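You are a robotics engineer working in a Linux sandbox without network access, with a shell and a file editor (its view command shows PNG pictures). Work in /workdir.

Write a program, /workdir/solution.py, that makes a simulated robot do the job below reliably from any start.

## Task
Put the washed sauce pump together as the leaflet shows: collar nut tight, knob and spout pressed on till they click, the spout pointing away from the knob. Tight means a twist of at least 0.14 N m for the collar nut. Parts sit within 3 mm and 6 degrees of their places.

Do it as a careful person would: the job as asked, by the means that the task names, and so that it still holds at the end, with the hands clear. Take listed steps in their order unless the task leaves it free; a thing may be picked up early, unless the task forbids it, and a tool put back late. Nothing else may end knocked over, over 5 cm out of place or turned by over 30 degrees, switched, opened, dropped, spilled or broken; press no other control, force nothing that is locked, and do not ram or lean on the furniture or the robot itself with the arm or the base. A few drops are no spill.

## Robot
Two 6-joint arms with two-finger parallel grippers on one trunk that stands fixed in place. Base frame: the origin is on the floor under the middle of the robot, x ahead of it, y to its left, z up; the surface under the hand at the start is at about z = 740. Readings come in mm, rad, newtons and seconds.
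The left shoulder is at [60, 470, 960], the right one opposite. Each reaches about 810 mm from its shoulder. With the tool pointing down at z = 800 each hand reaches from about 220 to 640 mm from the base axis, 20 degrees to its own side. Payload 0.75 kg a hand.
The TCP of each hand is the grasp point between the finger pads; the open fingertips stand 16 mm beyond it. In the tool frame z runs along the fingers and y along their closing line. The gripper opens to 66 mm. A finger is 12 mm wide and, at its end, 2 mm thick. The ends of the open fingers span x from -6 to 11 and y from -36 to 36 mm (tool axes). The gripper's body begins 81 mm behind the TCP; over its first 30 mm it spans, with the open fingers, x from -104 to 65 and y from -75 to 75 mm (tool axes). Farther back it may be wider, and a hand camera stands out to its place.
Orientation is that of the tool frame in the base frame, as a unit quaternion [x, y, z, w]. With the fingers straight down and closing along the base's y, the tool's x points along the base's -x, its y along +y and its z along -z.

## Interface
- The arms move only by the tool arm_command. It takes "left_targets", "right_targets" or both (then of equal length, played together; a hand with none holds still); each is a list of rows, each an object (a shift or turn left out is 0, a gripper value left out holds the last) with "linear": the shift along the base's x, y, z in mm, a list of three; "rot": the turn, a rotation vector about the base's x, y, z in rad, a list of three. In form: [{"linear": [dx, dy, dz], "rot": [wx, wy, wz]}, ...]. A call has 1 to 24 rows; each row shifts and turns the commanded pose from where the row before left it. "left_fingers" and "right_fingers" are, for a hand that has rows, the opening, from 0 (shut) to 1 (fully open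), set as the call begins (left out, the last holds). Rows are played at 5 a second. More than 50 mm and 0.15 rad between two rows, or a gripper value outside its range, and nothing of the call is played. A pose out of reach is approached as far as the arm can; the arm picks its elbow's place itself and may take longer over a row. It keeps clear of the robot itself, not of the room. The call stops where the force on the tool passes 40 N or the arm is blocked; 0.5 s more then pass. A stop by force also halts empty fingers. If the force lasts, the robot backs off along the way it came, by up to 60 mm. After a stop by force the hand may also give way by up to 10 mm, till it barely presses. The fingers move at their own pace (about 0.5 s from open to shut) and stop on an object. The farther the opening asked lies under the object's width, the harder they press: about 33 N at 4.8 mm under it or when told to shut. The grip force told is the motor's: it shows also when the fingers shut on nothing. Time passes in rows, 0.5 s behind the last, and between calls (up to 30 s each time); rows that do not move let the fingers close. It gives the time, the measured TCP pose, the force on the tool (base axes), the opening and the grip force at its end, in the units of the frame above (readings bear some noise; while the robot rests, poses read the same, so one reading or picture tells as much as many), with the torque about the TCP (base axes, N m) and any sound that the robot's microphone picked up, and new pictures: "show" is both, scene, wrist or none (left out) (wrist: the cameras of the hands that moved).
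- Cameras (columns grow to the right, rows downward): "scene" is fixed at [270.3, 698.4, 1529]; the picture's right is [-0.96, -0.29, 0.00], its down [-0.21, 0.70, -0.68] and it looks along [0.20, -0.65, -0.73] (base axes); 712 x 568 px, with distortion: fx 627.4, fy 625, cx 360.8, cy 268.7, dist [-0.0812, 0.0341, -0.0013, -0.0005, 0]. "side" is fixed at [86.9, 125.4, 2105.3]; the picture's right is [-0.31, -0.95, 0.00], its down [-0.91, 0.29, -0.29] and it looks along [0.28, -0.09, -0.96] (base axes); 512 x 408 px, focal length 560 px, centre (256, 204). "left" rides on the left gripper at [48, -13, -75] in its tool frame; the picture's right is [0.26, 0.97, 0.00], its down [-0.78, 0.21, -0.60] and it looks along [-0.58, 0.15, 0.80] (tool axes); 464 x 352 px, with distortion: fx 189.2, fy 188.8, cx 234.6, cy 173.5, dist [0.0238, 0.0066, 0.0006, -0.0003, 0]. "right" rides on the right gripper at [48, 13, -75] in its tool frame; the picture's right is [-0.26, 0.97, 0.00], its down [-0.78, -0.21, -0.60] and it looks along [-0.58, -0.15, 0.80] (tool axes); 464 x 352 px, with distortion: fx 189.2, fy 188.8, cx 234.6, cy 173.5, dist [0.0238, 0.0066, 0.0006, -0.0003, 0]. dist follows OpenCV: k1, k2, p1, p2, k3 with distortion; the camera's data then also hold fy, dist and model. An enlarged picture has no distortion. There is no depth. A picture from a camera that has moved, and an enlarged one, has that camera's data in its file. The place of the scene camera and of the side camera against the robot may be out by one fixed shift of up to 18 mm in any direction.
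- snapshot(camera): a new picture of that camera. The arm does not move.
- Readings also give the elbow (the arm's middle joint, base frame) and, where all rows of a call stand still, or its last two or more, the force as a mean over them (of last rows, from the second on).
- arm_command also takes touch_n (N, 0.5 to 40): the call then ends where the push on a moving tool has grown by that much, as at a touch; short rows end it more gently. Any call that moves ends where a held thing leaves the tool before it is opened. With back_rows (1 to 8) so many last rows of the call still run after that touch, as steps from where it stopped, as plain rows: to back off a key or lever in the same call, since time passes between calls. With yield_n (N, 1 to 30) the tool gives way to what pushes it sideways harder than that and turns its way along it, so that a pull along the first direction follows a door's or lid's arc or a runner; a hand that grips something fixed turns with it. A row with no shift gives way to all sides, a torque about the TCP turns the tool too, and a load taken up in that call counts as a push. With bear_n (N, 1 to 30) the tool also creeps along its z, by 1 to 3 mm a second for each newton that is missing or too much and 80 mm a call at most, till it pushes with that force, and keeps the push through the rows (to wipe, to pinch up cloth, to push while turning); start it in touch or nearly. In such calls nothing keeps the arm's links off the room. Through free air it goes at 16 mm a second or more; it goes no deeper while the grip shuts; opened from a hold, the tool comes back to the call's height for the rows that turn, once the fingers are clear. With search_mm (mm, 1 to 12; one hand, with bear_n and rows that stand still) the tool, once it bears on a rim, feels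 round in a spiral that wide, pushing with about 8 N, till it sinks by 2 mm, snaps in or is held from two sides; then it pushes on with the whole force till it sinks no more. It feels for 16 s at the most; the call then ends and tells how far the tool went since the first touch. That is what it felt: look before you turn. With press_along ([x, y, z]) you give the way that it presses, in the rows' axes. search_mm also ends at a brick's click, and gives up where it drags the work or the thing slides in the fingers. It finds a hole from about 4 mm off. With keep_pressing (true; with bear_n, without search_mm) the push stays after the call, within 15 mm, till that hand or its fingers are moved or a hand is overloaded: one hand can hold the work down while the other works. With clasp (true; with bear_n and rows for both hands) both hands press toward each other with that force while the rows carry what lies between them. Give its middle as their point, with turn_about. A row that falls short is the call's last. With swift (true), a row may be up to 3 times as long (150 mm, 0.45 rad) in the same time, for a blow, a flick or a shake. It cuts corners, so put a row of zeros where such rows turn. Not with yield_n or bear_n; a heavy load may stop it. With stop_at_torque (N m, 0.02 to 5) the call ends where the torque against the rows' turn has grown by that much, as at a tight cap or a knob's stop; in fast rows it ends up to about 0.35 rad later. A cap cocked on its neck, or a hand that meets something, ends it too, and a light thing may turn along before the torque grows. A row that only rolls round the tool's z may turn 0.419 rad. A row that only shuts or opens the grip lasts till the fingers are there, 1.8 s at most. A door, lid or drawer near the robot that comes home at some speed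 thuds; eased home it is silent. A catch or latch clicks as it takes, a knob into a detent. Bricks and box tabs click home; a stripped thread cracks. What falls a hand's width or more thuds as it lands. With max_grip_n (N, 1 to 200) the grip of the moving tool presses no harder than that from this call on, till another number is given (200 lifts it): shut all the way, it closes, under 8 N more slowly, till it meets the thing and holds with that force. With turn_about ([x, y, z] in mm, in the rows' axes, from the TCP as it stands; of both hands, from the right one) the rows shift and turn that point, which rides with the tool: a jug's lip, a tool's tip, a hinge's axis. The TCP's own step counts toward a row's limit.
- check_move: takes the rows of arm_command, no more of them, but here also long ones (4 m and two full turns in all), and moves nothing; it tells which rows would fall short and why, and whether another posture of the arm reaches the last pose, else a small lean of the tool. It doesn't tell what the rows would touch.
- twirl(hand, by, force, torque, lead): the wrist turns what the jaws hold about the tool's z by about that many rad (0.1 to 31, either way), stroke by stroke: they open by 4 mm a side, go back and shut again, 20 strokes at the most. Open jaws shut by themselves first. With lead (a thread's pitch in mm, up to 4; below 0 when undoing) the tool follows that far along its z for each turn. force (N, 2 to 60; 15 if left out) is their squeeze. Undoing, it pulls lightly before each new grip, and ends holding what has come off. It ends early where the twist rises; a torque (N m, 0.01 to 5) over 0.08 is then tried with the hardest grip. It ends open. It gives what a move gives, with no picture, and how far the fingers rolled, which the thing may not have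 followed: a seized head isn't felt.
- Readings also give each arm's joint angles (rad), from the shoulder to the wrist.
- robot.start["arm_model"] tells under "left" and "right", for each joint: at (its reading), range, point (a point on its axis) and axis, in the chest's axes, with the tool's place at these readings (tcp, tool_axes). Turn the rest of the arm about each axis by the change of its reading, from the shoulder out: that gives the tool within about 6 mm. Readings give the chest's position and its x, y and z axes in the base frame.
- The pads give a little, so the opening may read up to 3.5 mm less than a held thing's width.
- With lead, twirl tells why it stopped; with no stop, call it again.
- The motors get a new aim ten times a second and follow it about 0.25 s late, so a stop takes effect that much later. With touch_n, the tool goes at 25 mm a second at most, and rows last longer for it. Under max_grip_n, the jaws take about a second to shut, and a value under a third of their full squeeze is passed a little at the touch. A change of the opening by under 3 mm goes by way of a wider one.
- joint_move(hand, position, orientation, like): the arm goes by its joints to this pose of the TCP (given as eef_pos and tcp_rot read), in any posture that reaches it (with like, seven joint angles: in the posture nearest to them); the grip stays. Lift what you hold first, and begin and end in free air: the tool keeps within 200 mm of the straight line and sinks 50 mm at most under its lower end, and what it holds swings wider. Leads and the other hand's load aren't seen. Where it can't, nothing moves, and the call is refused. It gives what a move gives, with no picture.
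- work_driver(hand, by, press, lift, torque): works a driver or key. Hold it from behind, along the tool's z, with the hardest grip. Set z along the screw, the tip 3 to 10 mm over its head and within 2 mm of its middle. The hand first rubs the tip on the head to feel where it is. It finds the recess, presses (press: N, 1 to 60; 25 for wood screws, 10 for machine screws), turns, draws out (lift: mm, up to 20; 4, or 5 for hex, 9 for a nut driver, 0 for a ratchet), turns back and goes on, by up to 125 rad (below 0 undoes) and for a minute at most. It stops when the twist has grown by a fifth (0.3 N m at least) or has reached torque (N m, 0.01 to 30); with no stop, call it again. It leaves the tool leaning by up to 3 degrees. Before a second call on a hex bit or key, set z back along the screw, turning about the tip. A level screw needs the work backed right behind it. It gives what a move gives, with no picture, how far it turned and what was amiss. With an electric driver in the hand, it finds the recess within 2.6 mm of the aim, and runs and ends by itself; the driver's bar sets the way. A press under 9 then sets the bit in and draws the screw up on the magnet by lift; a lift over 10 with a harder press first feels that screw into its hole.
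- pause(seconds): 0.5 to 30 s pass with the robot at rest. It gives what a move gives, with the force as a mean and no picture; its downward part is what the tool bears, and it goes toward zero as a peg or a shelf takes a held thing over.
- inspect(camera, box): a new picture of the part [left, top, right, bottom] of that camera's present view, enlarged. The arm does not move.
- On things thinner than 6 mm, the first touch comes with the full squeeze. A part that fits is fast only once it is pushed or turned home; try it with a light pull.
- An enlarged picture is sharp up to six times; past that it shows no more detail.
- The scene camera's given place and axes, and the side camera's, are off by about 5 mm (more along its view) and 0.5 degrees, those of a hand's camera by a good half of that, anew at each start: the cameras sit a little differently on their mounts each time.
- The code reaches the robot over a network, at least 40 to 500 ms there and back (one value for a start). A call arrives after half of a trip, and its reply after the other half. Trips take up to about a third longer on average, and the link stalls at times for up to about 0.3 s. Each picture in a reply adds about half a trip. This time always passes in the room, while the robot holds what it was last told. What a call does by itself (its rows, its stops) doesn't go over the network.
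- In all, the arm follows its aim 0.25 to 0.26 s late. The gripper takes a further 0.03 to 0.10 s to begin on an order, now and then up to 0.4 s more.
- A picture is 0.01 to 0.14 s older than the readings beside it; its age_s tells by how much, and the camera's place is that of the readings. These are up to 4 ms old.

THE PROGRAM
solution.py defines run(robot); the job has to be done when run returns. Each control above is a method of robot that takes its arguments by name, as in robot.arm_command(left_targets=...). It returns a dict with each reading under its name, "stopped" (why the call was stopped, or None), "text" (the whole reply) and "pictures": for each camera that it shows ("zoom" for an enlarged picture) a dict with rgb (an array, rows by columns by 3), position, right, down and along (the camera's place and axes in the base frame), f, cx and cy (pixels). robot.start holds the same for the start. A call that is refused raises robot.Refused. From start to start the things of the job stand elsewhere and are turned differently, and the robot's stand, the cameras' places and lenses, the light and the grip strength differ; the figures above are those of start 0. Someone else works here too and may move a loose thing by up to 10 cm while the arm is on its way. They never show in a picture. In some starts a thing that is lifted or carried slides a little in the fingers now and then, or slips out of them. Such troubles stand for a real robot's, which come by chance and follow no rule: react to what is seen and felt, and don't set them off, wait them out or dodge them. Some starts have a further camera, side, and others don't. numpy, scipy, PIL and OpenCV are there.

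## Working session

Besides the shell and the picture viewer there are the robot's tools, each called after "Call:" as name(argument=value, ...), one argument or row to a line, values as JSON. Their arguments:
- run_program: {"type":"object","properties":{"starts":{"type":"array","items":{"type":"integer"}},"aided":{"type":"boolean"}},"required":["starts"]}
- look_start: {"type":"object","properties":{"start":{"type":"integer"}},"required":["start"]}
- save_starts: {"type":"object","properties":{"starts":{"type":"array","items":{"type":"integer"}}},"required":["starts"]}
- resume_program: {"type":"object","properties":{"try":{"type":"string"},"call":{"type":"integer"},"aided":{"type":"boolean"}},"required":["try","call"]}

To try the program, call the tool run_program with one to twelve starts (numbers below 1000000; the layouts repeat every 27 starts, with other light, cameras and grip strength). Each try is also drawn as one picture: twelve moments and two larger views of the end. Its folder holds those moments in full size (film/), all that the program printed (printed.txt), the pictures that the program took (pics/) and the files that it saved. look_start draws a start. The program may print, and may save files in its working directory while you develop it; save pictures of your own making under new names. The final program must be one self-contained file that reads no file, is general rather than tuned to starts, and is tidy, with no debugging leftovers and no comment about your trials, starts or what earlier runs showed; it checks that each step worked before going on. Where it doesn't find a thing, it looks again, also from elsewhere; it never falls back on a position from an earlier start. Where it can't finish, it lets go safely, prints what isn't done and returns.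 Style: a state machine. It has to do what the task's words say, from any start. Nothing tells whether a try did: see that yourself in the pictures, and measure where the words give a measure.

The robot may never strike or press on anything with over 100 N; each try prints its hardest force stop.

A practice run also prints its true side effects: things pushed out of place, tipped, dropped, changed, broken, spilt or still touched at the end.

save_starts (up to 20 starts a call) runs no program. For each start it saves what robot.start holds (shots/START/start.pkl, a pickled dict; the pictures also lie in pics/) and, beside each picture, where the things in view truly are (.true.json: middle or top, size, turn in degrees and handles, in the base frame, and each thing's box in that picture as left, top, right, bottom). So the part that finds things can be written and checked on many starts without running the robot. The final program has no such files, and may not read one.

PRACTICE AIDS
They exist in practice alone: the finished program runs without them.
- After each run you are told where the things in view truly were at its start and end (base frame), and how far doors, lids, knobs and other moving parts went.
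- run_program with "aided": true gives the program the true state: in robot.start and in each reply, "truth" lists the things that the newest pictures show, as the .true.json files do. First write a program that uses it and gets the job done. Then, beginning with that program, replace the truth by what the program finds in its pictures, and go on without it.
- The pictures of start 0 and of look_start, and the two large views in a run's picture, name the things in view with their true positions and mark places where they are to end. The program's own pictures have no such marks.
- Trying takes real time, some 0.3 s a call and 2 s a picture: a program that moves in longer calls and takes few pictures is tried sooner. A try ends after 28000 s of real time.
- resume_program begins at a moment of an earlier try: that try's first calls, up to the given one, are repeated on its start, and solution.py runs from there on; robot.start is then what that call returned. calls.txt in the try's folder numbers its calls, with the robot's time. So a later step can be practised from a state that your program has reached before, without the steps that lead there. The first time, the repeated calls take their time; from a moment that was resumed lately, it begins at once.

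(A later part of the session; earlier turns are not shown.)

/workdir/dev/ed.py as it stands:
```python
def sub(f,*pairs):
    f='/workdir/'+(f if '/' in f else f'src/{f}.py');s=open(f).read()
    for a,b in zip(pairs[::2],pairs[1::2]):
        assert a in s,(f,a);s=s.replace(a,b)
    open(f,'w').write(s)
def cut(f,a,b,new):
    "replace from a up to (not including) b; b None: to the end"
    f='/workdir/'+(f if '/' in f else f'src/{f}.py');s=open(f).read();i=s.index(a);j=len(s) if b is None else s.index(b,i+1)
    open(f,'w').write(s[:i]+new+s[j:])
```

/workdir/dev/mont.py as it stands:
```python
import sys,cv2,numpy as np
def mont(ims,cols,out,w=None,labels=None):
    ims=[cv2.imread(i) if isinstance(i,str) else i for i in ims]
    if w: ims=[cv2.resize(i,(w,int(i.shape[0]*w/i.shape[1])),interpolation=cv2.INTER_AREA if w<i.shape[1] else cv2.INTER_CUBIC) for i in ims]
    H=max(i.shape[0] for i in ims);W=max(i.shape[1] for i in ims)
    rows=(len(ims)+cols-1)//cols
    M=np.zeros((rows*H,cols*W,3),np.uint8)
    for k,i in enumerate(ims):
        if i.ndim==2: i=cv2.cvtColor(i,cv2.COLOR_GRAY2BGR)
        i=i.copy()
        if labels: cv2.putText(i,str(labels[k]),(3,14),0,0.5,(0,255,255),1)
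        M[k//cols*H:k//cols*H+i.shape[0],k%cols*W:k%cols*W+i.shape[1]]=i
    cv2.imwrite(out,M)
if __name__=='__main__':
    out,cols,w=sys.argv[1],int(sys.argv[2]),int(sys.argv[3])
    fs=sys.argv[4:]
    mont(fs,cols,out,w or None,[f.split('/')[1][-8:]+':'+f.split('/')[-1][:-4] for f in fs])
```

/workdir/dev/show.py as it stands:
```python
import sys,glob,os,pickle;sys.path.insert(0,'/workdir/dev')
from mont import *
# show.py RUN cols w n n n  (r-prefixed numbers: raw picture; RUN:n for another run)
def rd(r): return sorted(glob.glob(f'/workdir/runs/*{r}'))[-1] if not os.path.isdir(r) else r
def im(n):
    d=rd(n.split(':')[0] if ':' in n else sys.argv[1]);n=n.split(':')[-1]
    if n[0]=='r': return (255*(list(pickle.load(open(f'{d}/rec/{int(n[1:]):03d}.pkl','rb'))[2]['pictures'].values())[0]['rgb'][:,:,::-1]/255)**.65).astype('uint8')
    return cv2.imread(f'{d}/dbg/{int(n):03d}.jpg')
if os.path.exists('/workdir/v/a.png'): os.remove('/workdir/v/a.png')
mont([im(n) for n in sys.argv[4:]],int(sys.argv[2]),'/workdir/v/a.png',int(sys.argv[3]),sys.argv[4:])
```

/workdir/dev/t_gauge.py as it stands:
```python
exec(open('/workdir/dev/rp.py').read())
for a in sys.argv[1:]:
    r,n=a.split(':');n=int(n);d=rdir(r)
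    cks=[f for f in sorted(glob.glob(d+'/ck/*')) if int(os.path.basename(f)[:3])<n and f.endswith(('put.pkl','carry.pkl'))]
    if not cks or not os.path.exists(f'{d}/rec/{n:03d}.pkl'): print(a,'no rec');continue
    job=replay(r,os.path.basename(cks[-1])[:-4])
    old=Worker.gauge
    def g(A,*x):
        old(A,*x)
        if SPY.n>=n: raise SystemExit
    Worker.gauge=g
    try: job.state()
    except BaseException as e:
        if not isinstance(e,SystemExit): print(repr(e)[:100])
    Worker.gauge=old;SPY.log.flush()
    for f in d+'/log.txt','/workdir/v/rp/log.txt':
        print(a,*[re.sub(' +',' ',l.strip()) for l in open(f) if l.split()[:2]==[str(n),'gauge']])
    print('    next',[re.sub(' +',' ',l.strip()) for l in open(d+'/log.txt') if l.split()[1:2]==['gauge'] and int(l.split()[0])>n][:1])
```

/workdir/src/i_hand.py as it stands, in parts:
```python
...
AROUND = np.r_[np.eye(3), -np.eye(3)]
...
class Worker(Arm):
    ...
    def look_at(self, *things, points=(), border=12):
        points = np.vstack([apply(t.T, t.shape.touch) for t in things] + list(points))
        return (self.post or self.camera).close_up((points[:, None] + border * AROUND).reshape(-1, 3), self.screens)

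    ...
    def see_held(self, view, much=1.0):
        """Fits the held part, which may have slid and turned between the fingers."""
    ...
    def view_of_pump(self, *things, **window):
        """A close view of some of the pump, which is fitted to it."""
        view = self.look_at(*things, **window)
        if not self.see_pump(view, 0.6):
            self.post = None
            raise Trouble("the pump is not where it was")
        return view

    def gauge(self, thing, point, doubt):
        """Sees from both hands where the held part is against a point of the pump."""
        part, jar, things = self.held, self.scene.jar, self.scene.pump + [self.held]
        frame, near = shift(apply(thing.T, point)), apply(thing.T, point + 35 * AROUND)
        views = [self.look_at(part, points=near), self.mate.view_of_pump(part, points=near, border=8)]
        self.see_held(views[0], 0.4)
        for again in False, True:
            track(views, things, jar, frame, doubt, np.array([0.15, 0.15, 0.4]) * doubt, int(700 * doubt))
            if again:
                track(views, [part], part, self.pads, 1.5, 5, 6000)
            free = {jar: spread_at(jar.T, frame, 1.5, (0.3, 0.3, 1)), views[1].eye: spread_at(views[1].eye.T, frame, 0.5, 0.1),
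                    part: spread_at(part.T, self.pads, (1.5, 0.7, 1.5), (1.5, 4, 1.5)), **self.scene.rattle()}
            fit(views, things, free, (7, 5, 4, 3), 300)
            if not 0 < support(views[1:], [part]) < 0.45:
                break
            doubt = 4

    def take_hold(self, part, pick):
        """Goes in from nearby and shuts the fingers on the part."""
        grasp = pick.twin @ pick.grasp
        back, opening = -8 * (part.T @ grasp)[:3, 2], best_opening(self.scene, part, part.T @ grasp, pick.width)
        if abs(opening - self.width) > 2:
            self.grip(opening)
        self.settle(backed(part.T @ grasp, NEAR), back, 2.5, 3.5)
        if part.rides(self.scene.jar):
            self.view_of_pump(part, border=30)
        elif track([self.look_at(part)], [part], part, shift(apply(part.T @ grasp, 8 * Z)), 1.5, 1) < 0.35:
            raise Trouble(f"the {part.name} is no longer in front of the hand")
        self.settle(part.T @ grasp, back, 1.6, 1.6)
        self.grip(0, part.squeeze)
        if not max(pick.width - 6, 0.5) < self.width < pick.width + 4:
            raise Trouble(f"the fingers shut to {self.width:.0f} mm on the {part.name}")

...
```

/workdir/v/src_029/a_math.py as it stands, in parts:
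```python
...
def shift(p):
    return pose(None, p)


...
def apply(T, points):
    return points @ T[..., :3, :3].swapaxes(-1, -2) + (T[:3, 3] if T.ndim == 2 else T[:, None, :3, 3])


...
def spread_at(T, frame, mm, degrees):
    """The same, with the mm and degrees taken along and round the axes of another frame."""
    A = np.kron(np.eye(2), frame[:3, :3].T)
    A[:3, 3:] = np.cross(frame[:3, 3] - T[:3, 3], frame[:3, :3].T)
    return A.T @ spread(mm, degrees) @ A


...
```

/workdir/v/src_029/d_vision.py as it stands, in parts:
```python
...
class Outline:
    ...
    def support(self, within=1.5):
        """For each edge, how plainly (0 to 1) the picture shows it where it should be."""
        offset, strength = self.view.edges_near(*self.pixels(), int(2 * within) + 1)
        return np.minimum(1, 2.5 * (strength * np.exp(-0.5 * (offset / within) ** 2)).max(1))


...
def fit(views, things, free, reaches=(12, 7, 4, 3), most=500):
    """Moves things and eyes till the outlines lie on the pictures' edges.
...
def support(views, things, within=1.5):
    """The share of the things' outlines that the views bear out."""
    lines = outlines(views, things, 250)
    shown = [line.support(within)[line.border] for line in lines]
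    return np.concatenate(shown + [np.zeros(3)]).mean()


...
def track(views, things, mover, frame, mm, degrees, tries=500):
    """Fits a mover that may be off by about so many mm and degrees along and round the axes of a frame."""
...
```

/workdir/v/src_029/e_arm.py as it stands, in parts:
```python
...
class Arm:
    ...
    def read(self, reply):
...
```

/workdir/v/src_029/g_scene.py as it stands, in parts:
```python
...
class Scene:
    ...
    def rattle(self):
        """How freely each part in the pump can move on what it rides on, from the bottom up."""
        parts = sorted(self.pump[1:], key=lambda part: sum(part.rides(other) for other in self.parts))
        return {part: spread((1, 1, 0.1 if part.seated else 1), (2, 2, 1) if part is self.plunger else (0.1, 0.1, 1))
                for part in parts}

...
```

```bash
cd /workdir; cat > /tmp/e.py <<'E'
exec(open('/workdir/dev/ed.py').read())
cut('i_hand','    def gauge(','    def take_hold','''    def gauge(self, thing, point, doubt):
        """Sees from both hands where the held part is against a point of the pump; more widely if the views disagree."""
        part, jar, things = self.held, self.scene.jar, self.scene.pump + [self.held]
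        frame, near = shift(apply(thing.T, point)), apply(thing.T, point + 35 * AROUND)
        own, other = views = [self.look_at(part, points=near), self.mate.view_of_pump(part, points=near, border=8)]
        self.see_held(own, 0.4)
        for mm, widely in (doubt, False), (4, True):
            track(views, things, jar, frame, mm, np.array([0.15, 0.15, 0.4]) * mm, int(700 * mm))
            if widely:
                track(views, [part], part, self.pads, *((1.5, 5) if len(part.twins) == 1 else (2.5, 0.7)), 6000)
            free = {jar: spread_at(jar.T, frame, 1.5, (0.3, 0.3, 1)), other.eye: spread_at(other.eye.T, frame, 0.5, 0.1),
                    part: spread_at(part.T, self.pads, (1.5, 0.7, 1.5), (1.5, 4, 1.5)), **self.scene.rattle()}
            fit(views, things, free, (7, 5, 4, 3), 300)
            if not 0 < support([other], [part]) < 0.45:
                break

''')
E
python3 /tmp/e.py; python3 dev/t_gauge.py 029_start13:601 029_start56:155 028_start47:230 023_start33:192 2>&1 | cut -c1-150 | grep -v next;  W=150 dev/lg 029_start58 200 245 '^ *[0-9]+ (inspect|snapshot|orient|settle)' | head -30; W=150 dev/lg 029_start53 596 753 '^ *[0-9]+ (inspect|snapshot|orient|settle|track|gauge|stir)' | head -70
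```

```text
029_start13:601 601 gauge 45 22 76 81 [-1.1 6.9 1.4] [-10.6 0.7 -6. ] miss [ 2.5 2.8 -1.3][10.8 -0.7 6.6]
029_start13:601 601 gauge 55 76 84 81 [-1.7 0.1 -0.5] [-0.3 0. -0.1] miss [2.5 0.5 1.4][ 0.4 -0.1 0.3]
029_start56:155 155 gauge 90 34 86 73 [1.4 0.5 1.7] [-1.7 -0.1 0.4] miss [-2.4 -0.1 -3.2][ 1.7 0.4 -0.2]
029_start56:155 155 gauge 90 35 82 76 [1.4 0.5 1.8] [-1.4 0.2 0.5] miss [-2.4 -0.1 -3.2][ 1.4 0.1 -0.3]
028_start47:230 230 gauge 92 5 84 83 [-0.5 1.5 -4. ] [-2. 2.6 1.7] miss [ 1. -2. 1.6][ 1.7 -2.3 -2.3]
028_start47:230 230 gauge 92 75 85 83 [-1.9 1. 0.8] [-2.4 2.5 0.3] miss [ 2.4 -1.6 -3.3][ 2.1 -2.2 -0.8]
023_start33:192 192 gauge 90 16 88 73 [-0.2 -1.7 1.3] [-0. -0.7 -0.3] miss [-1.2 1.5 -1.6][-0.1 0.9 0.5]
023_start33:192 192 gauge 90 15 87 71 [-0.2 -1.7 1.4] [ 0.1 -0.7 -0.3] miss [-1.2 1.5 -1.7][-0.2 0.8 0.5]
201 track jar 0.84 [-0.3 0.8 0.8][0.2 0.2 0.1]
202 track jar 0.87 [0. -0.3 0.][-0.3 0.2 -0.]
202 inside 0.35 0.73
202 TRUE [522, -27, 799.0] -87.00 | body [1 0] z760 t0 y-88 | lid [0 -1] z840 t0 y-87 | ball [0 24] z775 t62 y-82 | ball [2 -31] z831 t26 y-140
202 NEXT_STEP ball right t=422
202 MAKE_ROOM spring right t=422
202 PLAN spring right t=422
202 pick 3.90 left 24
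202 true [307 296 751] t90 y-90 mine [291. 306. 750.]
202 APPROACH spring right t=422
209 close spring -0.68 -26 [15.8 -2.9 -27.9][-79.1 -54. -53.9]
209 find spring 0 0
209 TROUBLE the spring is not where it was
209 true [285 354 751] t90 y-78 mine None
209 pick 3.90 left 24
209 RECOVER spring left t=445
210 SURVEY spring left t=451
217 SEARCH spring t=461
217 find spring 0.66 [269. 365. 751.]
217 review 1 72/0.8 74/1.0 0/0.0 79/0.9 65/1.0 87/1.0 83/0.9
234 review 3 69/1.5 72/1.9 69/1.2 78/1.8 70/1.1 85/1.9 85/1.9
234 TRUE [522, -27, 799.0] -87.00 | body [1 0] z760 t0 y-88 | lid [0 -1] z840 t0 y-87 | ball [0 24] z775 t62 y-82 | ball [2 -31] z831 t26 y-140
234 MAKE_ROOM spring right t=493
234 PLAN spring right t=493
234 pick 1.68 left 24
234 true [285 354 751] t90 y-78 mine [270. 366. 753.]
234 APPROACH spring right t=493
241 close spring 0.62 55 [-1. -1.5 5.6][-119.5 -23.4 0.2]
241 pick 1.63 left 24
241 TAKE spring left t=521
596 CHECK knob left t=1093
598 TRUE [574, 51, 799.0] -90.00 | body [-1 3] z760 t0 y-90 | lid [-1 1] z840 t0 y-90 | ball [-1 26] z779 t91 y126 | ball [-1 -29] z831 t34 y-119 | sp
598 NEXT_STEP knob left t=1093
598 MAKE_ROOM spout left t=1093
598 PLAN spout left t=1093
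598 pick 19.79 right 24
598 true [401 -173 762] t94 y127 mine [410. -180. 762.]
598 APPROACH spout left t=1093
604 close spout 0.84 30 [0.1 1. 2.4][-1.9 0.5 0.1]
604 pick 20.22 right 24
604 TAKE spout right t=1114
609 grip 22.60 26.00 [0.1 -0.8 -0.4] F [1.9 1.4 5.4]
611 CARRY spout right t=1123
611 RELAY [584. 16. 871.]
620 PUT spout right t=1142
632 lower 0.79 F [-6.3 -6.6 3.5]
633 grip 40.60 0.00 [0.1 0.3 0.2] F [-7.1 -5.9 3.2]
634 PLAN spout right t=1174
634 pick 13.77 right 12
634 true [545 38 889] t0 y150 mine [555. 33. 888.]
634 APPROACH spout right t=1174
640 pick 13.77 right 12
640 TAKE spout right t=1196
645 grip 10.50 26.30 [0.4 -0.4 0.] F [-8.5 -12.1 0.1]
647 CARRY spout right t=1210
647 RELAY [584. 15. 870.]
655 PUT spout right t=1231
680 lower 1.22 F [-11. -7.3 1.3]
681 grip 27.60 0.00 [0.2 0.7 -0.7] F [-10.5 -7.5 0.9]
682 PLAN spout right t=1285
682 pick 8.53 right 12
682 true [546 5 889] t0 y-149 mine [556. -1. 888.]
682 APPROACH spout right t=1285
688 pick 8.53 right 12
688 TAKE spout right t=1304
694 grip 10.80 25.70 [0.6 0.8 -0.1] F [-3.7 -3.4 0.9]
696 CARRY spout right t=1317
696 RELAY [585. 15. 871.]
705 PUT spout right t=1339
719 lower 3.46 F [-6. -4.2 1.6]
720 grip 27.60 0.10 [-0.3 0.4 -1.1] F [-7. -4.2 1.8]
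721 PLAN spout right t=1371
721 pick 1.86 left 24
721 true [574 -11 889] t0 y-89 mine [586. -19. 888.]
721 APPROACH spout right t=1371
726 pick 1.86 left 24
726 TAKE spout left t=1383
730 grip 22.60 25.90 [1.3 0.9 0.1] F [-5.2 4.8 2.]
732 CARRY spout left t=1392
740 PUT spout left t=1402
746 lower 1.56 F [-6.5 9. 3.2]
747 ! heard: snap
747 push -4.00 [577.3 13.2 890.1] [2.6 -2.5 4.7]
750 grip 40.60 0.20 [-0.1 0.8 -0.1] F [-2.6 3.9 -0.1]
751 CHECK spout left t=1425
753 TRUE [574, 51, 799.0] -90.00 | body [-1 1] z760 t0 y-90 | lid [-1 -1] z840 t0 y-90 | ball [-1 25] z779 t91 y127 | ball [-1 -30] z832 t33 y-119 | s
753 ASKEW 0.49
753 NEXT_STEP spout left t=1425
753 FINISH left t=1425
```

```bash
cd /workdir; sed -n 1,30p src/a_math.py; echo '{"troubles":7,"noside":0.4,"drops":0}' > dev/cfg.json; python3 dev/build.py h; df -h /workdir | tail -1; du -sh runs
```

```text
import collections
import contextlib
import copy
import functools
import itertools

import cv2
import numpy as np
from scipy.spatial import ConvexHull
from scipy.spatial.transform import Rotation

# ---------------------------------------------------------------- poses (mm, rad)

DEG = np.pi / 180
X, Y, Z = np.eye(3)


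def norm(v):
    return np.sqrt(dot(v, v))


def unit(v):
    v = np.asarray(v, float)
    return v / np.maximum(norm(v), 1e-12)[..., None]


def dot(a, b):
    return np.einsum("...i,...i", a, b)


2601 lines
/dev/vda        252G   40G   42G  50% /
38G	runs
```

Call:
run_program(
  starts=[82,84,86,87,62,63,65,93],
  aided=true,
)

```text
start 82: the program ran to its end; ended at 1397 s after 652 calls; force stops 0; side effects: none; picture: runs/030_start82/film.png
truly, at the start (base frame, mm): pump body middle [542.0, -192.0, 808.0], turned -141.0 degrees; jar lid middle [545.0, 357.0, 768.0], turned 104.0 degrees; valve ball middle [390.0, -42.0, 766.0], turned 90.0 degrees; valve ball middle [390.0, -95.0, 766.0], turned 90.0 degrees; pump spring middle [449.0, 199.0, 774.0], turned 18.0 degrees; pump plunger middle [630.0, 189.0, 787.0], turned -180.0 degrees; portion ring middle [324.0, 112.0, 746.0], turned -40.0 degrees; portion ring middle [310.0, 4.0, 746.0], turned 135.0 degrees; collar nut middle [515.0, 189.0, 766.0], turned 81.0 degrees; plunger knob middle [410.0, 342.0, 763.0], turned 158.0 degrees; pump spout middle [353.0, -197.0, 764.0], turned 149.0 degrees; sauce jar middle [525.0, 50.0, 799.0], turned -90.0 degrees; draining board middle [475.0, 50.0, 757.0], turned -90.0 degrees
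truly, at the end (base frame, mm): pump body middle [524.0, 51.0, 816.0], turned -90.0 degrees; jar lid middle [524.0, 50.0, 856.0], turned -91.0 degrees; valve ball middle [524.0, 20.0, 841.0], turned 37.0 degrees; pump spring middle [524.0, 75.0, 808.0], turned 69.0 degrees; pump plunger middle [524.0, 76.0, 878.0], turned 162.0 degrees; portion ring middle [524.0, 76.0, 896.0], turned -112.0 degrees; portion ring middle [524.0, 76.0, 884.0], turned 11.0 degrees; collar nut middle [524.0, 75.0, 864.0], turned 120.0 degrees; plunger knob middle [524.0, 76.0, 924.0], turned 120.0 degrees; pump spout middle [524.0, -12.0, 888.0], turned -90.0 degrees; red napkin middle [386.0, 506.0, 765.0], its own corners [[406.0, 493.0, 743.0], [313.0, 586.0, 743.0], [307.0, 543.0, 743.0], [381.0, 459.0, 743.0]], 24% lying open; folded teal t-shirt middle [478.0, -514.0, 769.0], turned -89.0 degrees; folded teal t-shirt middle [495.0, -509.0, 749.0], turned -91.0 degrees
The pump is put together: the collar nut took 0.25 N m, knob and spout clicked.

start 84: the program ran to its end; ended at 673 s after 455 calls; force stops 0; side effects: none; picture: runs/030_start84/film.png
truly, at the start (base frame, mm): pump body middle [571.0, -272.0, 808.0], turned -166.0 degrees; jar lid middle [591.0, 155.0, 768.0], turned -96.0 degrees; valve ball middle [440.0, -192.0, 766.0], turned 90.0 degrees; valve ball middle [440.0, -245.0, 766.0], turned 90.0 degrees; pump spring middle [367.0, -17.0, 762.0], turned 34.0 degrees; pump plunger middle [447.0, -154.0, 799.0], turned 39.0 degrees; portion ring middle [495.0, 170.0, 758.0], turned -26.0 degrees; portion ring middle [479.0, 104.0, 758.0], turned 136.0 degrees; collar nut middle [390.0, 76.0, 766.0], turned -103.0 degrees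; plunger knob middle [402.0, 200.0, 763.0], turned -18.0 degrees; pump spout middle [543.0, -396.0, 764.0], turned -166.0 degrees; sauce jar middle [575.0, -100.0, 799.0], turned -90.0 degrees; draining board middle [525.0, -100.0, 757.0], turned -90.0 degrees; red napkin middle [436.0, 356.0, 765.0], its own corners [[456.0, 343.0, 743.0], [363.0, 436.0, 743.0], [357.0, 393.0, 743.0], [432.0, 308.0, 743.0]], 24% lying open
truly, at the end (base frame, mm): pump body middle [574.0, -98.0, 816.0], turned -90.0 degrees; jar lid middle [607.0, 156.0, 768.0], turned -46.0 degrees; valve ball middle [440.0, -192.0, 766.0], turned 90.0 degrees; valve ball middle [440.0, -245.0, 766.0], turned 90.0 degrees; pump spring middle [367.0, -17.0, 762.0], turned 34.0 degrees; pump plunger middle [447.0, -154.0, 799.0], turned 38.0 degrees; portion ring middle [495.0, 170.0, 758.0], turned -27.0 degrees; portion ring middle [479.0, 104.0, 758.0], turned 136.0 degrees; collar nut middle [390.0, 76.0, 766.0], turned -103.0 degrees; plunger knob middle [402.0, 200.0, 763.0], turned -19.0 degrees; pump spout middle [543.0, -396.0, 764.0], turned -166.0 degrees; red napkin middle [436.0, 356.0, 765.0], its own corners [[456.0, 343.0, 743.0], [363.0, 436.0, 743.0], [357.0, 393.0, 743.0], [432.0, 308.0, 743.0]], 24% lying open
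Not fitted: lid, ball, ball, spring, plunger, collar nut, ring, ring, knob, spout.

start 86: the program ran to its end; ended at 1279 s after 625 calls; force stops 0; side effects: none; picture: runs/030_start86/film.png
truly, at the start (base frame, mm): pump body middle [577.0, -229.0, 808.0], turned -73.0 degrees; jar lid middle [593.0, 206.0, 768.0], turned 28.0 degrees; valve ball middle [390.0, -92.0, 766.0], turned 90.0 degrees; valve ball middle [390.0, -145.0, 766.0], turned 90.0 degrees; pump spring middle [444.0, 345.0, 764.0], turned 80.0 degrees; pump plunger middle [352.0, 100.0, 799.0], turned -128.0 degrees; portion ring middle [443.0, 291.0, 758.0], turned 80.0 degrees; portion ring middle [346.0, -204.0, 758.0], turned 127.0 degrees; collar nut middle [298.0, 39.0, 754.0], turned -121.0 degrees; plunger knob middle [341.0, 195.0, 763.0], turned 123.0 degrees; pump spout middle [471.0, -229.0, 764.0], turned 145.0 degrees; sauce jar middle [525.0, 0.0, 799.0], turned -90.0 degrees; draining board middle [475.0, 0.0, 757.0], turned -90.0 degrees; red napkin middle [386.0, 456.0, 765.0], its own corners [[406.0, 443.0, 743.0], [313.0, 536.0, 743.0], [307.0, 493.0, 743.0], [382.0, 408.0, 743.0]], 24% lying open
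truly, at the end (base frame, mm): pump body middle [526.0, 2.0, 816.0], turned -90.0 degrees; jar lid middle [525.0, 1.0, 856.0], turned -90.0 degrees; valve ball middle [526.0, 26.0, 787.0], turned -61.0 degrees; valve ball middle [526.0, -29.0, 841.0], turned -89.0 degrees; pump spring middle [526.0, 26.0, 808.0], turned -24.0 degrees; pump plunger middle [526.0, 27.0, 878.0], turned 150.0 degrees; portion ring middle [526.0, 26.0, 896.0], turned 42.0 degrees; portion ring middle [526.0, 26.0, 884.0], turned -135.0 degrees; collar nut middle [526.0, 26.0, 864.0], turned 15.0 degrees; plunger knob middle [526.0, 27.0, 924.0], turned 67.0 degrees; pump spout middle [525.0, -61.0, 888.0], turned -91.0 degrees; red napkin middle [386.0, 456.0, 765.0], its own corners [[406.0, 443.0, 743.0], [313.0, 536.0, 743.0], [307.0, 493.0, 743.0], [382.0, 408.0, 743.0]], 24% lying open; folded teal t-shirt middle [478.0, -564.0, 769.0], turned -89.0 degrees
The pump is put together: the collar nut took 0.24 N m, knob and spout clicked.

start 87: the program ran to its end; ended at 1470 s after 635 calls; force stops 0; side effects: none; picture: runs/030_start87/film.png
truly, at the start (base frame, mm): pump body middle [561.0, -184.0, 808.0], turned -63.0 degrees; jar lid middle [572.0, 195.0, 768.0], turned 150.0 degrees; valve ball middle [390.0, -92.0, 766.0], turned 90.0 degrees; valve ball middle [390.0, -145.0, 766.0], turned 90.0 degrees; pump spring middle [388.0, 332.0, 764.0], turned -180.0 degrees; pump plunger middle [606.0, 22.0, 799.0], turned -121.0 degrees; portion ring middle [313.0, 240.0, 746.0], turned -5.0 degrees; portion ring middle [346.0, -122.0, 758.0], turned 17.0 degrees; collar nut middle [370.0, 6.0, 766.0], turned -120.0 degrees; plunger knob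 middle [299.0, 68.0, 751.0], turned 110.0 degrees; pump spout middle [330.0, -225.0, 762.0], turned -1.0 degrees; sauce jar middle [525.0, 0.0, 799.0], turned -90.0 degrees; draining board middle [475.0, 0.0, 757.0], turned -90.0 degrees; red napkin middle [386.0, 456.0, 765.0], its own corners [[406.0, 443.0, 743.0], [313.0, 536.0, 743.0], [307.0, 493.0, 743.0], [382.0, 408.0, 743.0]], 24% lying open
truly, at the end (base frame, mm): pump body middle [479.0, 1.0, 816.0], turned -95.0 degrees; jar lid middle [479.0, 0.0, 856.0], turned -93.0 degrees; valve ball middle [481.0, 25.0, 787.0], turned -16.0 degrees; pump spring middle [481.0, 24.0, 808.0], turned 40.0 degrees; pump plunger middle [482.0, 25.0, 878.0], turned -76.0 degrees; portion ring middle [482.0, 25.0, 896.0], turned -140.0 degrees; portion ring middle [482.0, 25.0, 884.0], turned -22.0 degrees; collar nut middle [481.0, 25.0, 864.0], turned -157.0 degrees; plunger knob middle [482.0, 25.0, 924.0], turned -115.0 degrees; pump spout middle [474.0, -62.0, 888.0], turned -95.0 degrees; red napkin middle [386.0, 456.0, 765.0], its own corners [[406.0, 443.0, 743.0], [313.0, 536.0, 743.0], [307.0, 493.0, 743.0], [382.0, 408.0, 743.0]], 24% lying open; folded teal t-shirt middle [478.0, -564.0, 769.0], turned -89.0 degrees
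The pump is put together: the collar nut took 0.40 N m, knob and spout clicked.

start 62: the program ran to its end; ended at 1491 s after 695 calls; force stops 0; side effects: none; picture: runs/030_start62/film.png
truly, at the start (base frame, mm): pump body middle [623.0, -164.0, 808.0], turned 3.0 degrees; jar lid middle [657.0, 123.0, 768.0], turned 28.0 degrees; valve ball middle [440.0, -142.0, 766.0], turned 90.0 degrees; valve ball middle [440.0, -195.0, 766.0], turned 90.0 degrees; pump spring middle [366.0, 178.0, 762.0], turned -109.0 degrees; pump plunger middle [398.0, 118.0, 799.0], turned 28.0 degrees; portion ring middle [497.0, 172.0, 758.0], turned 155.0 degrees; portion ring middle [536.0, -218.0, 758.0], turned -67.0 degrees; collar nut middle [359.0, -119.0, 754.0], turned -50.0 degrees; plunger knob middle [479.0, 243.0, 763.0], turned 30.0 degrees; pump spout middle [598.0, -298.0, 764.0], turned 57.0 degrees; sauce jar middle [575.0, -50.0, 799.0], turned -90.0 degrees; draining board middle [525.0, -50.0, 757.0], turned -90.0 degrees; red napkin middle [436.0, 406.0, 765.0], its own corners [[456.0, 393.0, 743.0], [363.0, 486.0, 743.0], [357.0, 443.0, 743.0], [432.0, 358.0, 743.0]], 24% lying open
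truly, at the end (base frame, mm): pump body middle [576.0, -49.0, 816.0], turned -90.0 degrees; jar lid middle [575.0, -49.0, 856.0], turned -90.0 degrees; valve ball middle [576.0, -25.0, 787.0], turned 75.0 degrees; valve ball middle [576.0, -80.0, 841.0], turned 134.0 degrees; pump plunger middle [576.0, -25.0, 878.0], turned 50.0 degrees; portion ring middle [576.0, -25.0, 884.0], turned 130.0 degrees; portion ring middle [576.0, -25.0, 896.0], turned 3.0 degrees; collar nut middle [576.0, -25.0, 864.0], turned -31.0 degrees; plunger knob middle [576.0, -25.0, 924.0], turned -36.0 degrees; pump spout middle [575.0, -112.0, 888.0], turned -91.0 degrees; red napkin middle [436.0, 406.0, 765.0], its own corners [[456.0, 393.0, 743.0], [363.0, 486.0, 743.0], [357.0, 443.0, 743.0], [432.0, 358.0, 743.0]], 24% lying open
The pump is put together: the collar nut took 0.26 N m, knob and spout clicked.

start 63: the program ran to its end; ended at 1402 s after 659 calls; force stops 0; side effects: none; picture: runs/030_start63/film.png
truly, at the start (base frame, mm): pump body middle [626.0, -260.0, 808.0], turned -79.0 degrees; jar lid middle [608.0, 220.0, 768.0], turned -5.0 degrees; valve ball middle [440.0, -92.0, 766.0], turned 90.0 degrees; valve ball middle [440.0, -145.0, 766.0], turned 90.0 degrees; pump spring middle [351.0, 157.0, 762.0], turned 9.0 degrees; pump plunger middle [486.0, 203.0, 799.0], turned 41.0 degrees; portion ring middle [463.0, 262.0, 758.0], turned -46.0 degrees; portion ring middle [502.0, -254.0, 758.0], turned 30.0 degrees; collar nut middle [388.0, -147.0, 766.0], turned -116.0 degrees; plunger knob middle [394.0, 268.0, 763.0], turned 167.0 degrees; pump spout middle [392.0, -246.0, 762.0], turned 66.0 degrees; draining board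 middle [525.0, 0.0, 757.0], turned -90.0 degrees; sauce jar middle [575.0, 0.0, 799.0], turned -90.0 degrees
truly, at the end (base frame, mm): pump body middle [575.0, 2.0, 816.0], turned -91.0 degrees; jar lid middle [575.0, 0.0, 856.0], turned -90.0 degrees; pump spring middle [576.0, 26.0, 808.0], turned -117.0 degrees; pump plunger middle [576.0, 25.0, 878.0], turned -15.0 degrees; portion ring middle [576.0, 25.0, 896.0], turned -156.0 degrees; portion ring middle [576.0, 26.0, 884.0], turned 159.0 degrees; collar nut middle [576.0, 26.0, 864.0], turned -93.0 degrees; plunger knob middle [576.0, 25.0, 924.0], turned 56.0 degrees; pump spout middle [577.0, -61.0, 888.0], turned -86.0 degrees; red napkin middle [436.0, 456.0, 765.0], its own corners [[456.0, 443.0, 743.0], [363.0, 536.0, 743.0], [357.0, 493.0, 743.0], [432.0, 408.0, 743.0]], 24% lying open
The pump is put together: the collar nut took 0.26 N m, knob and spout clicked.

start 65: the program ran to its end; ended at 1468 s after 636 calls; force stops 0; side effects: none; picture: runs/030_start65/film.png
truly, at the start (base frame, mm): pump body middle [574.0, -379.0, 808.0], turned -107.0 degrees; jar lid middle [611.0, 163.0, 768.0], turned 168.0 degrees; valve ball middle [390.0, -192.0, 766.0], turned 90.0 degrees; valve ball middle [390.0, -245.0, 766.0], turned 90.0 degrees; pump spring middle [436.0, 121.0, 774.0], turned -7.0 degrees; pump plunger middle [442.0, -128.0, 799.0], turned 127.0 degrees; portion ring middle [607.0, -238.0, 758.0], turned -66.0 degrees; portion ring middle [310.0, -163.0, 746.0], turned -34.0 degrees; collar nut middle [319.0, -29.0, 761.0], turned 79.0 degrees; plunger knob middle [441.0, 172.0, 763.0], turned -66.0 degrees; pump spout middle [435.0, -386.0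, 764.0], turned -169.0 degrees; sauce jar middle [525.0, -100.0, 799.0], turned -90.0 degrees; draining board middle [475.0, -100.0, 757.0], turned -90.0 degrees; red napkin middle [386.0, 356.0, 765.0], its own corners [[406.0, 343.0, 743.0], [313.0, 436.0, 743.0], [307.0, 393.0, 743.0], [382.0, 308.0, 743.0]], 24% lying open; folded teal t-shirt middle [478.0, -664.0, 769.0], turned -89.0 degrees; folded teal t-shirt middle [495.0, -659.0, 749.0], turned -91.0 degrees
truly, at the end (base frame, mm): pump body middle [525.0, -101.0, 816.0], turned -90.0 degrees; jar lid middle [524.0, -101.0, 856.0], turned -91.0 degrees; pump spring middle [525.0, -77.0, 808.0], turned -6.0 degrees; pump plunger middle [525.0, -77.0, 878.0], turned 158.0 degrees; portion ring middle [525.0, -77.0, 896.0], turned -138.0 degrees; portion ring middle [525.0, -77.0, 884.0], turned 37.0 degrees; collar nut middle [525.0, -77.0, 864.0], turned -36.0 degrees; plunger knob middle [525.0, -77.0, 924.0], turned -152.0 degrees; pump spout middle [525.0, -164.0, 888.0], turned -90.0 degrees; red napkin middle [386.0, 356.0, 765.0], its own corners [[406.0, 343.0, 743.0], [313.0, 436.0, 743.0], [307.0, 393.0, 743.0], [382.0, 308.0, 743.0]], 24% lying open
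The pump is put together: the collar nut took 0.26 N m, knob and spout clicked.

start 93: the program ran to its end; ended at 1351 s after 694 calls; force stops 4, the hardest at 40 N; side effects: none; picture: runs/030_start93/film.png
truly, at the start (base frame, mm): pump body middle [590.0, -204.0, 808.0], turned 140.0 degrees; jar lid middle [703.0, 270.0, 768.0], turned -124.0 degrees; valve ball middle [490.0, -42.0, 766.0], turned 90.0 degrees; valve ball middle [490.0, -95.0, 766.0], turned 90.0 degrees; pump spring middle [393.0, 117.0, 762.0], turned 115.0 degrees; pump plunger middle [364.0, -38.0, 747.0], turned 84.0 degrees; portion ring middle [452.0, -127.0, 758.0], turned 94.0 degrees; portion ring middle [527.0, -87.0, 758.0], turned -72.0 degrees; collar nut middle [532.0, 216.0, 766.0], turned -21.0 degrees; plunger knob middle [454.0, 253.0, 763.0], turned -111.0 degrees; pump spout middle [435.0, -191.0, 760.0], turned -48.0 degrees
truly, at the end (base frame, mm): pump body middle [622.0, 48.0, 825.0], turned -41.0 degrees; jar lid middle [626.0, 48.0, 865.0], turned -39.0 degrees; pump spring middle [604.0, 63.0, 818.0], turned 90.0 degrees; pump plunger middle [608.0, 66.0, 888.0], turned -17.0 degrees; portion ring middle [452.0, -127.0, 758.0], turned 94.0 degrees; portion ring middle [527.0, -87.0, 758.0], turned -72.0 degrees; collar nut middle [608.0, 65.0, 874.0], turned -38.0 degrees; plunger knob middle [454.0, 253.0, 763.0], turned -111.0 degrees; pump spout middle [435.0, -191.0, 759.0], turned -47.0 degrees; sauce jar middle [637.0, 43.0, 799.0], turned -50.0 degrees; draining board middle [575.0, 50.0, 757.0], turned -90.0 degrees; leaflet middle [993.0, 25.0, 873.0], turned -92.0 degrees
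TROUBLES collar nut
```

```bash
cd /workdir; cp -r src v/src_030; W=130 dev/tb 030 'CAMERAS|TUG|RELAY|tumbled|ASKEW' | awk '/RELAY/{r=r" "$1$3$4; next} {if(r)print "RELAY"r; r=""; print}'; rm -rf runs/0[01]*/rec runs/0[01]*/pics runs/02[0-5]*/pics; df -h /workdir | tail -1
```

```text
== 030_start62 690 FINISH  right t=1470 real=2740 cpu=343 mem=272
 0 CAMERAS scene right left
RELAY 82[616.201. 98[436.7. 642[578.-70.
690 ASKEW 0.28
== 030_start63 653 FINISH  right t=1379 real=2455 cpu=335 mem=279
 0 CAMERAS scene right left
RELAY 594[566.-39.
653 ASKEW 1.44
== 030_start65 631 FINISH  right t=1447 real=2555 cpu=343 mem=362
 0 CAMERAS scene right left side
RELAY 88[573.148. 571[532.-125.
631 ASKEW 0.02
== 030_start82 646 FINISH  right t=1377 real=2885 cpu=691 mem=395
 0 CAMERAS scene right left side
RELAY 585[534.21.
646 ASKEW 0.37
== 030_start84 452 FINISH lid left t=665 real=1247 cpu=152 mem=336
 0 CAMERAS scene right left side
RELAY 75[613.150. 93[613.150. 109[613.150. 126[613.150. 144[613.150. 161[613.150. 176[613.150. 192[613.150. 207[613.150. 222[613.150. 239[613.150. 254[613.150. 269[613.150. 286[613.150. 301[613.150. 318[613.150. 335[613.150. 350[613.150. 365[613.150. 383[613.150. 401[613.150. 416[613.150. 431[613.150. 446[613.150.
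== 030_start86 619 FINISH  right t=1256 real=2334 cpu=391 mem=309
 0 CAMERAS scene right left
RELAY 94[518.199. 561[507.-27.
619 ASKEW 0.56
== 030_start87 629 FINISH  right t=1448 real=2547 cpu=380 mem=297
 0 CAMERAS scene right left
 26 TUG pump body right t=69
 39 TUG [-45. 0.5 0.] [0.5 0.6 -4.7]
463 TROUBLE the ring is no longer in front of the hand
   463 true [481 24 808] t0 y40 [313 240 746] t0 y-5 [428 -119 758] t0 y44 mine [335. -126. 759.]
629 ASKEW 0.40
== 030_start93 687 APPROACH collar nut right t=1326 real=2567 cpu=326 mem=282
 0 CAMERAS scene right left
RELAY 35[478.52.
490 TROUBLE the pump is not where it was
   490 true [620 62 867] t1 y-18 mine [617. 95. 865.]
615 TROUBLE the collar nut doesn't go home
   615 true [621 62 864] t0 y-47 mine None
624 tumbled collar nut 0.00 0.74 [614. 80. 864.] 0.39
655 TROUBLE the left arm was stopped in row 3 (left hand): the force on the tool passed its limit at 40 N (the readings are from a
   655 true [616 66 873] t2 y-48 mine [610. 85. 873.]
657 TROUBLE the left arm was stopped in row 5 (left hand): the force on the tool passed its limit at 40 N (the readings are from a
   657 true [613 71 895] t8 y-45 mine [606. 90. 895.]
RELAY 658[478.52.
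659 TROUBLE the left arm was stopped in row 3 (left hand): the force on the tool passed its limit at 40 N (the readings are from a
   659 true [612 71 946] t9 y-45 mine [606. 90. 946.]
RELAY 660[478.52.
661 TROUBLE the left arm was stopped in row 5 (left hand): the force on the tool passed its limit at 40 N (the readings are from a
   661 true [616 69 977] t7 y-44 mine [610. 88. 977.]
670 tumbled collar nut 0.58 0.69 [601. 81. 872.] 5.08
694 TROUBLE the collar nut is not where it was
   694 true [608 65 874] t5 y-38 mine None
/dev/vda        252G   43G   40G  52% /
```

```bash
cd /workdir; W=130 dev/lg 030_start84 55 150 '^ *[0-9]+ (inspect|snapshot|orient|settle|track|gauge|stir|grip|lower|PUT|APPR|TAKE|CARRY|PLAN)' | head -36
```

```text
 61 CHECK pump body right t=105
 63 TRUE [575, -100, 799.0] -90.00 | body [-1 2] z760 t0 y-90
 63 NEXT_STEP pump body right t=105
 63 MAKE_ROOM lid right t=105
 63 pick 25.83 left 4
 63 true [591 155 768] t0 y-96 mine [589. 150. 767.]
 69 close lid 0.77 62 [0.6 0.2 1.6][0.2 1.6 -0.3]
 69 pick 26.19 left 4
 75 RELAY [613. 150. 752.]
 82 pick 25.79 left 4
 82 true [615 156 768] t0 y-44 mine [613. 150. 768.]
 85 close lid 0.77 60 [0.2 0.6 -0.8][0.6 -0.4 0.4]
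 85 pick 25.95 left 4
 93 RELAY [613. 150. 752.]
100 pick 25.62 left 4
100 true [613 157 768] t0 y-45 mine [613. 150. 768.]
103 close lid 0.76 63 [-0.5 1.2 -0.3][0. 0.5 -0.2]
103 pick 25.86 left 4
109 RELAY [613. 150. 752.]
115 pick 25.63 left 4
115 true [611 156 768] t0 y-45 mine [613. 150. 768.]
118 close lid 0.78 65 [-2.2 1.2 -0.9][0.2 0.8 0.]
118 pick 25.74 left 4
126 RELAY [613. 150. 752.]
132 pick 25.61 left 4
132 true [613 156 768] t0 y-45 mine [613. 150. 768.]
135 close lid 0.77 65 [-0.2 1.1 -0.5][-0.2 0.7 0.5]
135 pick 25.99 left 4
144 RELAY [613. 150. 752.]
150 pick 25.73 left 4
150 true [614 157 768] t0 y-44 mine [613. 150. 768.]
```

```bash
cd /workdir; W=150 dev/lg 030_start93 395 530 '^ *[0-9]+ (inspect|snapshot|settle|gauge|stir|orient|TURN_NUT|grip)' | head -90
```

```text
406 track jar 0.84 [-0.7 -0.7 -1.9][-0.1 0.1 -1.3]
416 track jar 0.82 [-1.3 -0.2 0.1][-0.4 0.3 0.3]
424 track jar 0.82 [0.5 -0.7 -0.][-0.7 0.2 -0.7]
433 track jar 0.83 [-0.7 0.3 -0.1][-0.1 0.4 0.6]
441 track jar 0.78 [-1.4 -0.6 0.2][-0.2 0.5 1.5]
450 track jar 0.85 [0.4 -0.3 -0.2][-0.2 0.3 -0.1]
458 track jar 0.84 [-0.4 -0.4 0.3][-0.3 0.1 -0.3]
466 track jar 0.80 [-0.6 -0.4 -0.2][-0.3 0.3 1.1]
474 track jar 0.82 [-1.1 -0. -0.][-0.1 0.3 -0.8]
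482 track jar 0.80 [-0.4 0.2 -0.8][-0.1 0.3 0.1]
490 track jar 0.28 [-7.3 -7.1 -0.3][-1.2 1.5 1.]
490 track jar 0.37 [5. -11.3 -5.3][-0.3 0.9 -11.]
490 TROUBLE the pump is not where it was
490 true [620 62 867] t1 y-18 mine [617. 95. 865.]
490 RECOVER collar nut left t=960
492 SURVEY collar nut left t=965
499 SEARCH collar nut t=974
499 review 1 74/0.7 83/1.0 77/0.9 85/1.0 83/1.0
516 review 3 72/1.2 80/2.8 78/1.9 84/1.9 87/2.0
516 MAKE_ROOM collar nut right t=1005
516 PLAN collar nut right t=1005
516 pick 3.50 left 45
516 true [619 62 867] t0 y-20 mine [612. 80. 868.]
516 SCREW collar nut right t=1005
522 track jar 0.71 [-2.3 -0.5 0.1][-0.1 0.8 0.1]
524 track jar 0.86 [-1.1 -0.1 -0.8][-0.1 0.7 0.1]
```

```bash
cd /workdir; grep -n "SCREW\|TURN_NUT\|CHECK collar\|CHECK_NUT" runs/030_start93/log.txt | awk '{print $1,$2}' | sed 's/^[0-9]*://' | tr '\n' ' '; echo; W=190 dev/lg 030_start93 396 403 '^ *[0-9]+ (inspect|snapshot|settle|gauge|stir|orient)' | head; W=170 dev/lg 030_start93 465 492 '^ *[0-9]+ (inspect|snapshot|gauge|stir)' | head -50; sed -n '/turn_nut\|is_tight/,+3p' dev/h.py | cut -c1-220
```

```text
386 CHECK 388 SCREW 393 TURN_NUT 405 TURN_NUT 415 TURN_NUT 423 TURN_NUT 432 TURN_NUT 440 TURN_NUT 449 TURN_NUT 457 TURN_NUT 465 TURN_NUT 473 TURN_NUT 481 TURN_NUT 489 TURN_NUT 516 SCREW 523 TURN_NUT 533 TURN_NUT 543 TURN_NUT 559 TURN_NUT 575 TURN_NUT 594 TURN_NUT 609 CHECK_NUT 
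400 grip 43.90 19.10 [1.9 1.9 -0.6] F [-9.7 9.4 -0.1]
465 TURN_NUT collar nut left t=919
466 track jar 0.80 [-0.6 -0.4 -0.2][-0.3 0.3 1.1]
467 settle 1 [-0.4 -0.6 -0.1]
468 grip 43.20 20.00 [0.9 -0.3 0.4] F [-11.5 10.6 1.5]
472 grip 61.90 0.30 [4.6 9.1 -6.3] F [2. -1.3 1.4]
473 TURN_NUT collar nut left t=933
474 track jar 0.82 [-1.1 -0. -0.][-0.1 0.3 -0.8]
475 settle 1 [-0.7 0.8 -1.3]
476 grip 43.60 17.60 [1.5 0.4 -0.6] F [-1.9 0.8 2.9]
480 grip 62.30 0.30 [5.3 11.2 -9.5] F [-6.5 3.9 1.]
481 TURN_NUT collar nut left t=946
482 track jar 0.80 [-0.4 0.2 -0.8][-0.1 0.3 0.1]
483 settle 1 [0.4 -1.4 0.8]
484 grip 43.90 19.50 [0.8 -1.3 0.8] F [-10.6 9.4 0.3]
488 grip 61.90 0.00 [3.9 12.3 -10.7] F [-6.6 3.5 1.]
489 TURN_NUT collar nut left t=960
490 track jar 0.28 [-7.3 -7.1 -0.3][-1.2 1.5 1.]
490 track jar 0.37 [5. -11.3 -5.3][-0.3 0.9 -11.]
490 TROUBLE the pump is not where it was
490 true [620 62 867] t1 y-18 mine [617. 95. 865.]
490 RECOVER collar nut left t=960
491 grip 66.20 0.50 [0.3 0.1 0.2] F [-11.5 11.3 -1.]
492 SURVEY collar nut left t=965
@_wrap(Job,'is_tight')
def _(old,J,axis):
    r=old(J,axis);T={t['name'].split()[-1]:t for t in SPY.truth}
    if J.twists[-1]-np.median(J.twists)>.07: P('   twist',J.turned/2/np.pi,J.twists[-1],np.median(J.twists),step_to(axis,J.nut_axis())[5]/DEG,J.scene.nut.local[2,3])
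```

```bash
cd /workdir; python3 dev/show.py 030_start93 3 460 406 474 482 r490 524 r613
```

```text
(no output)
```

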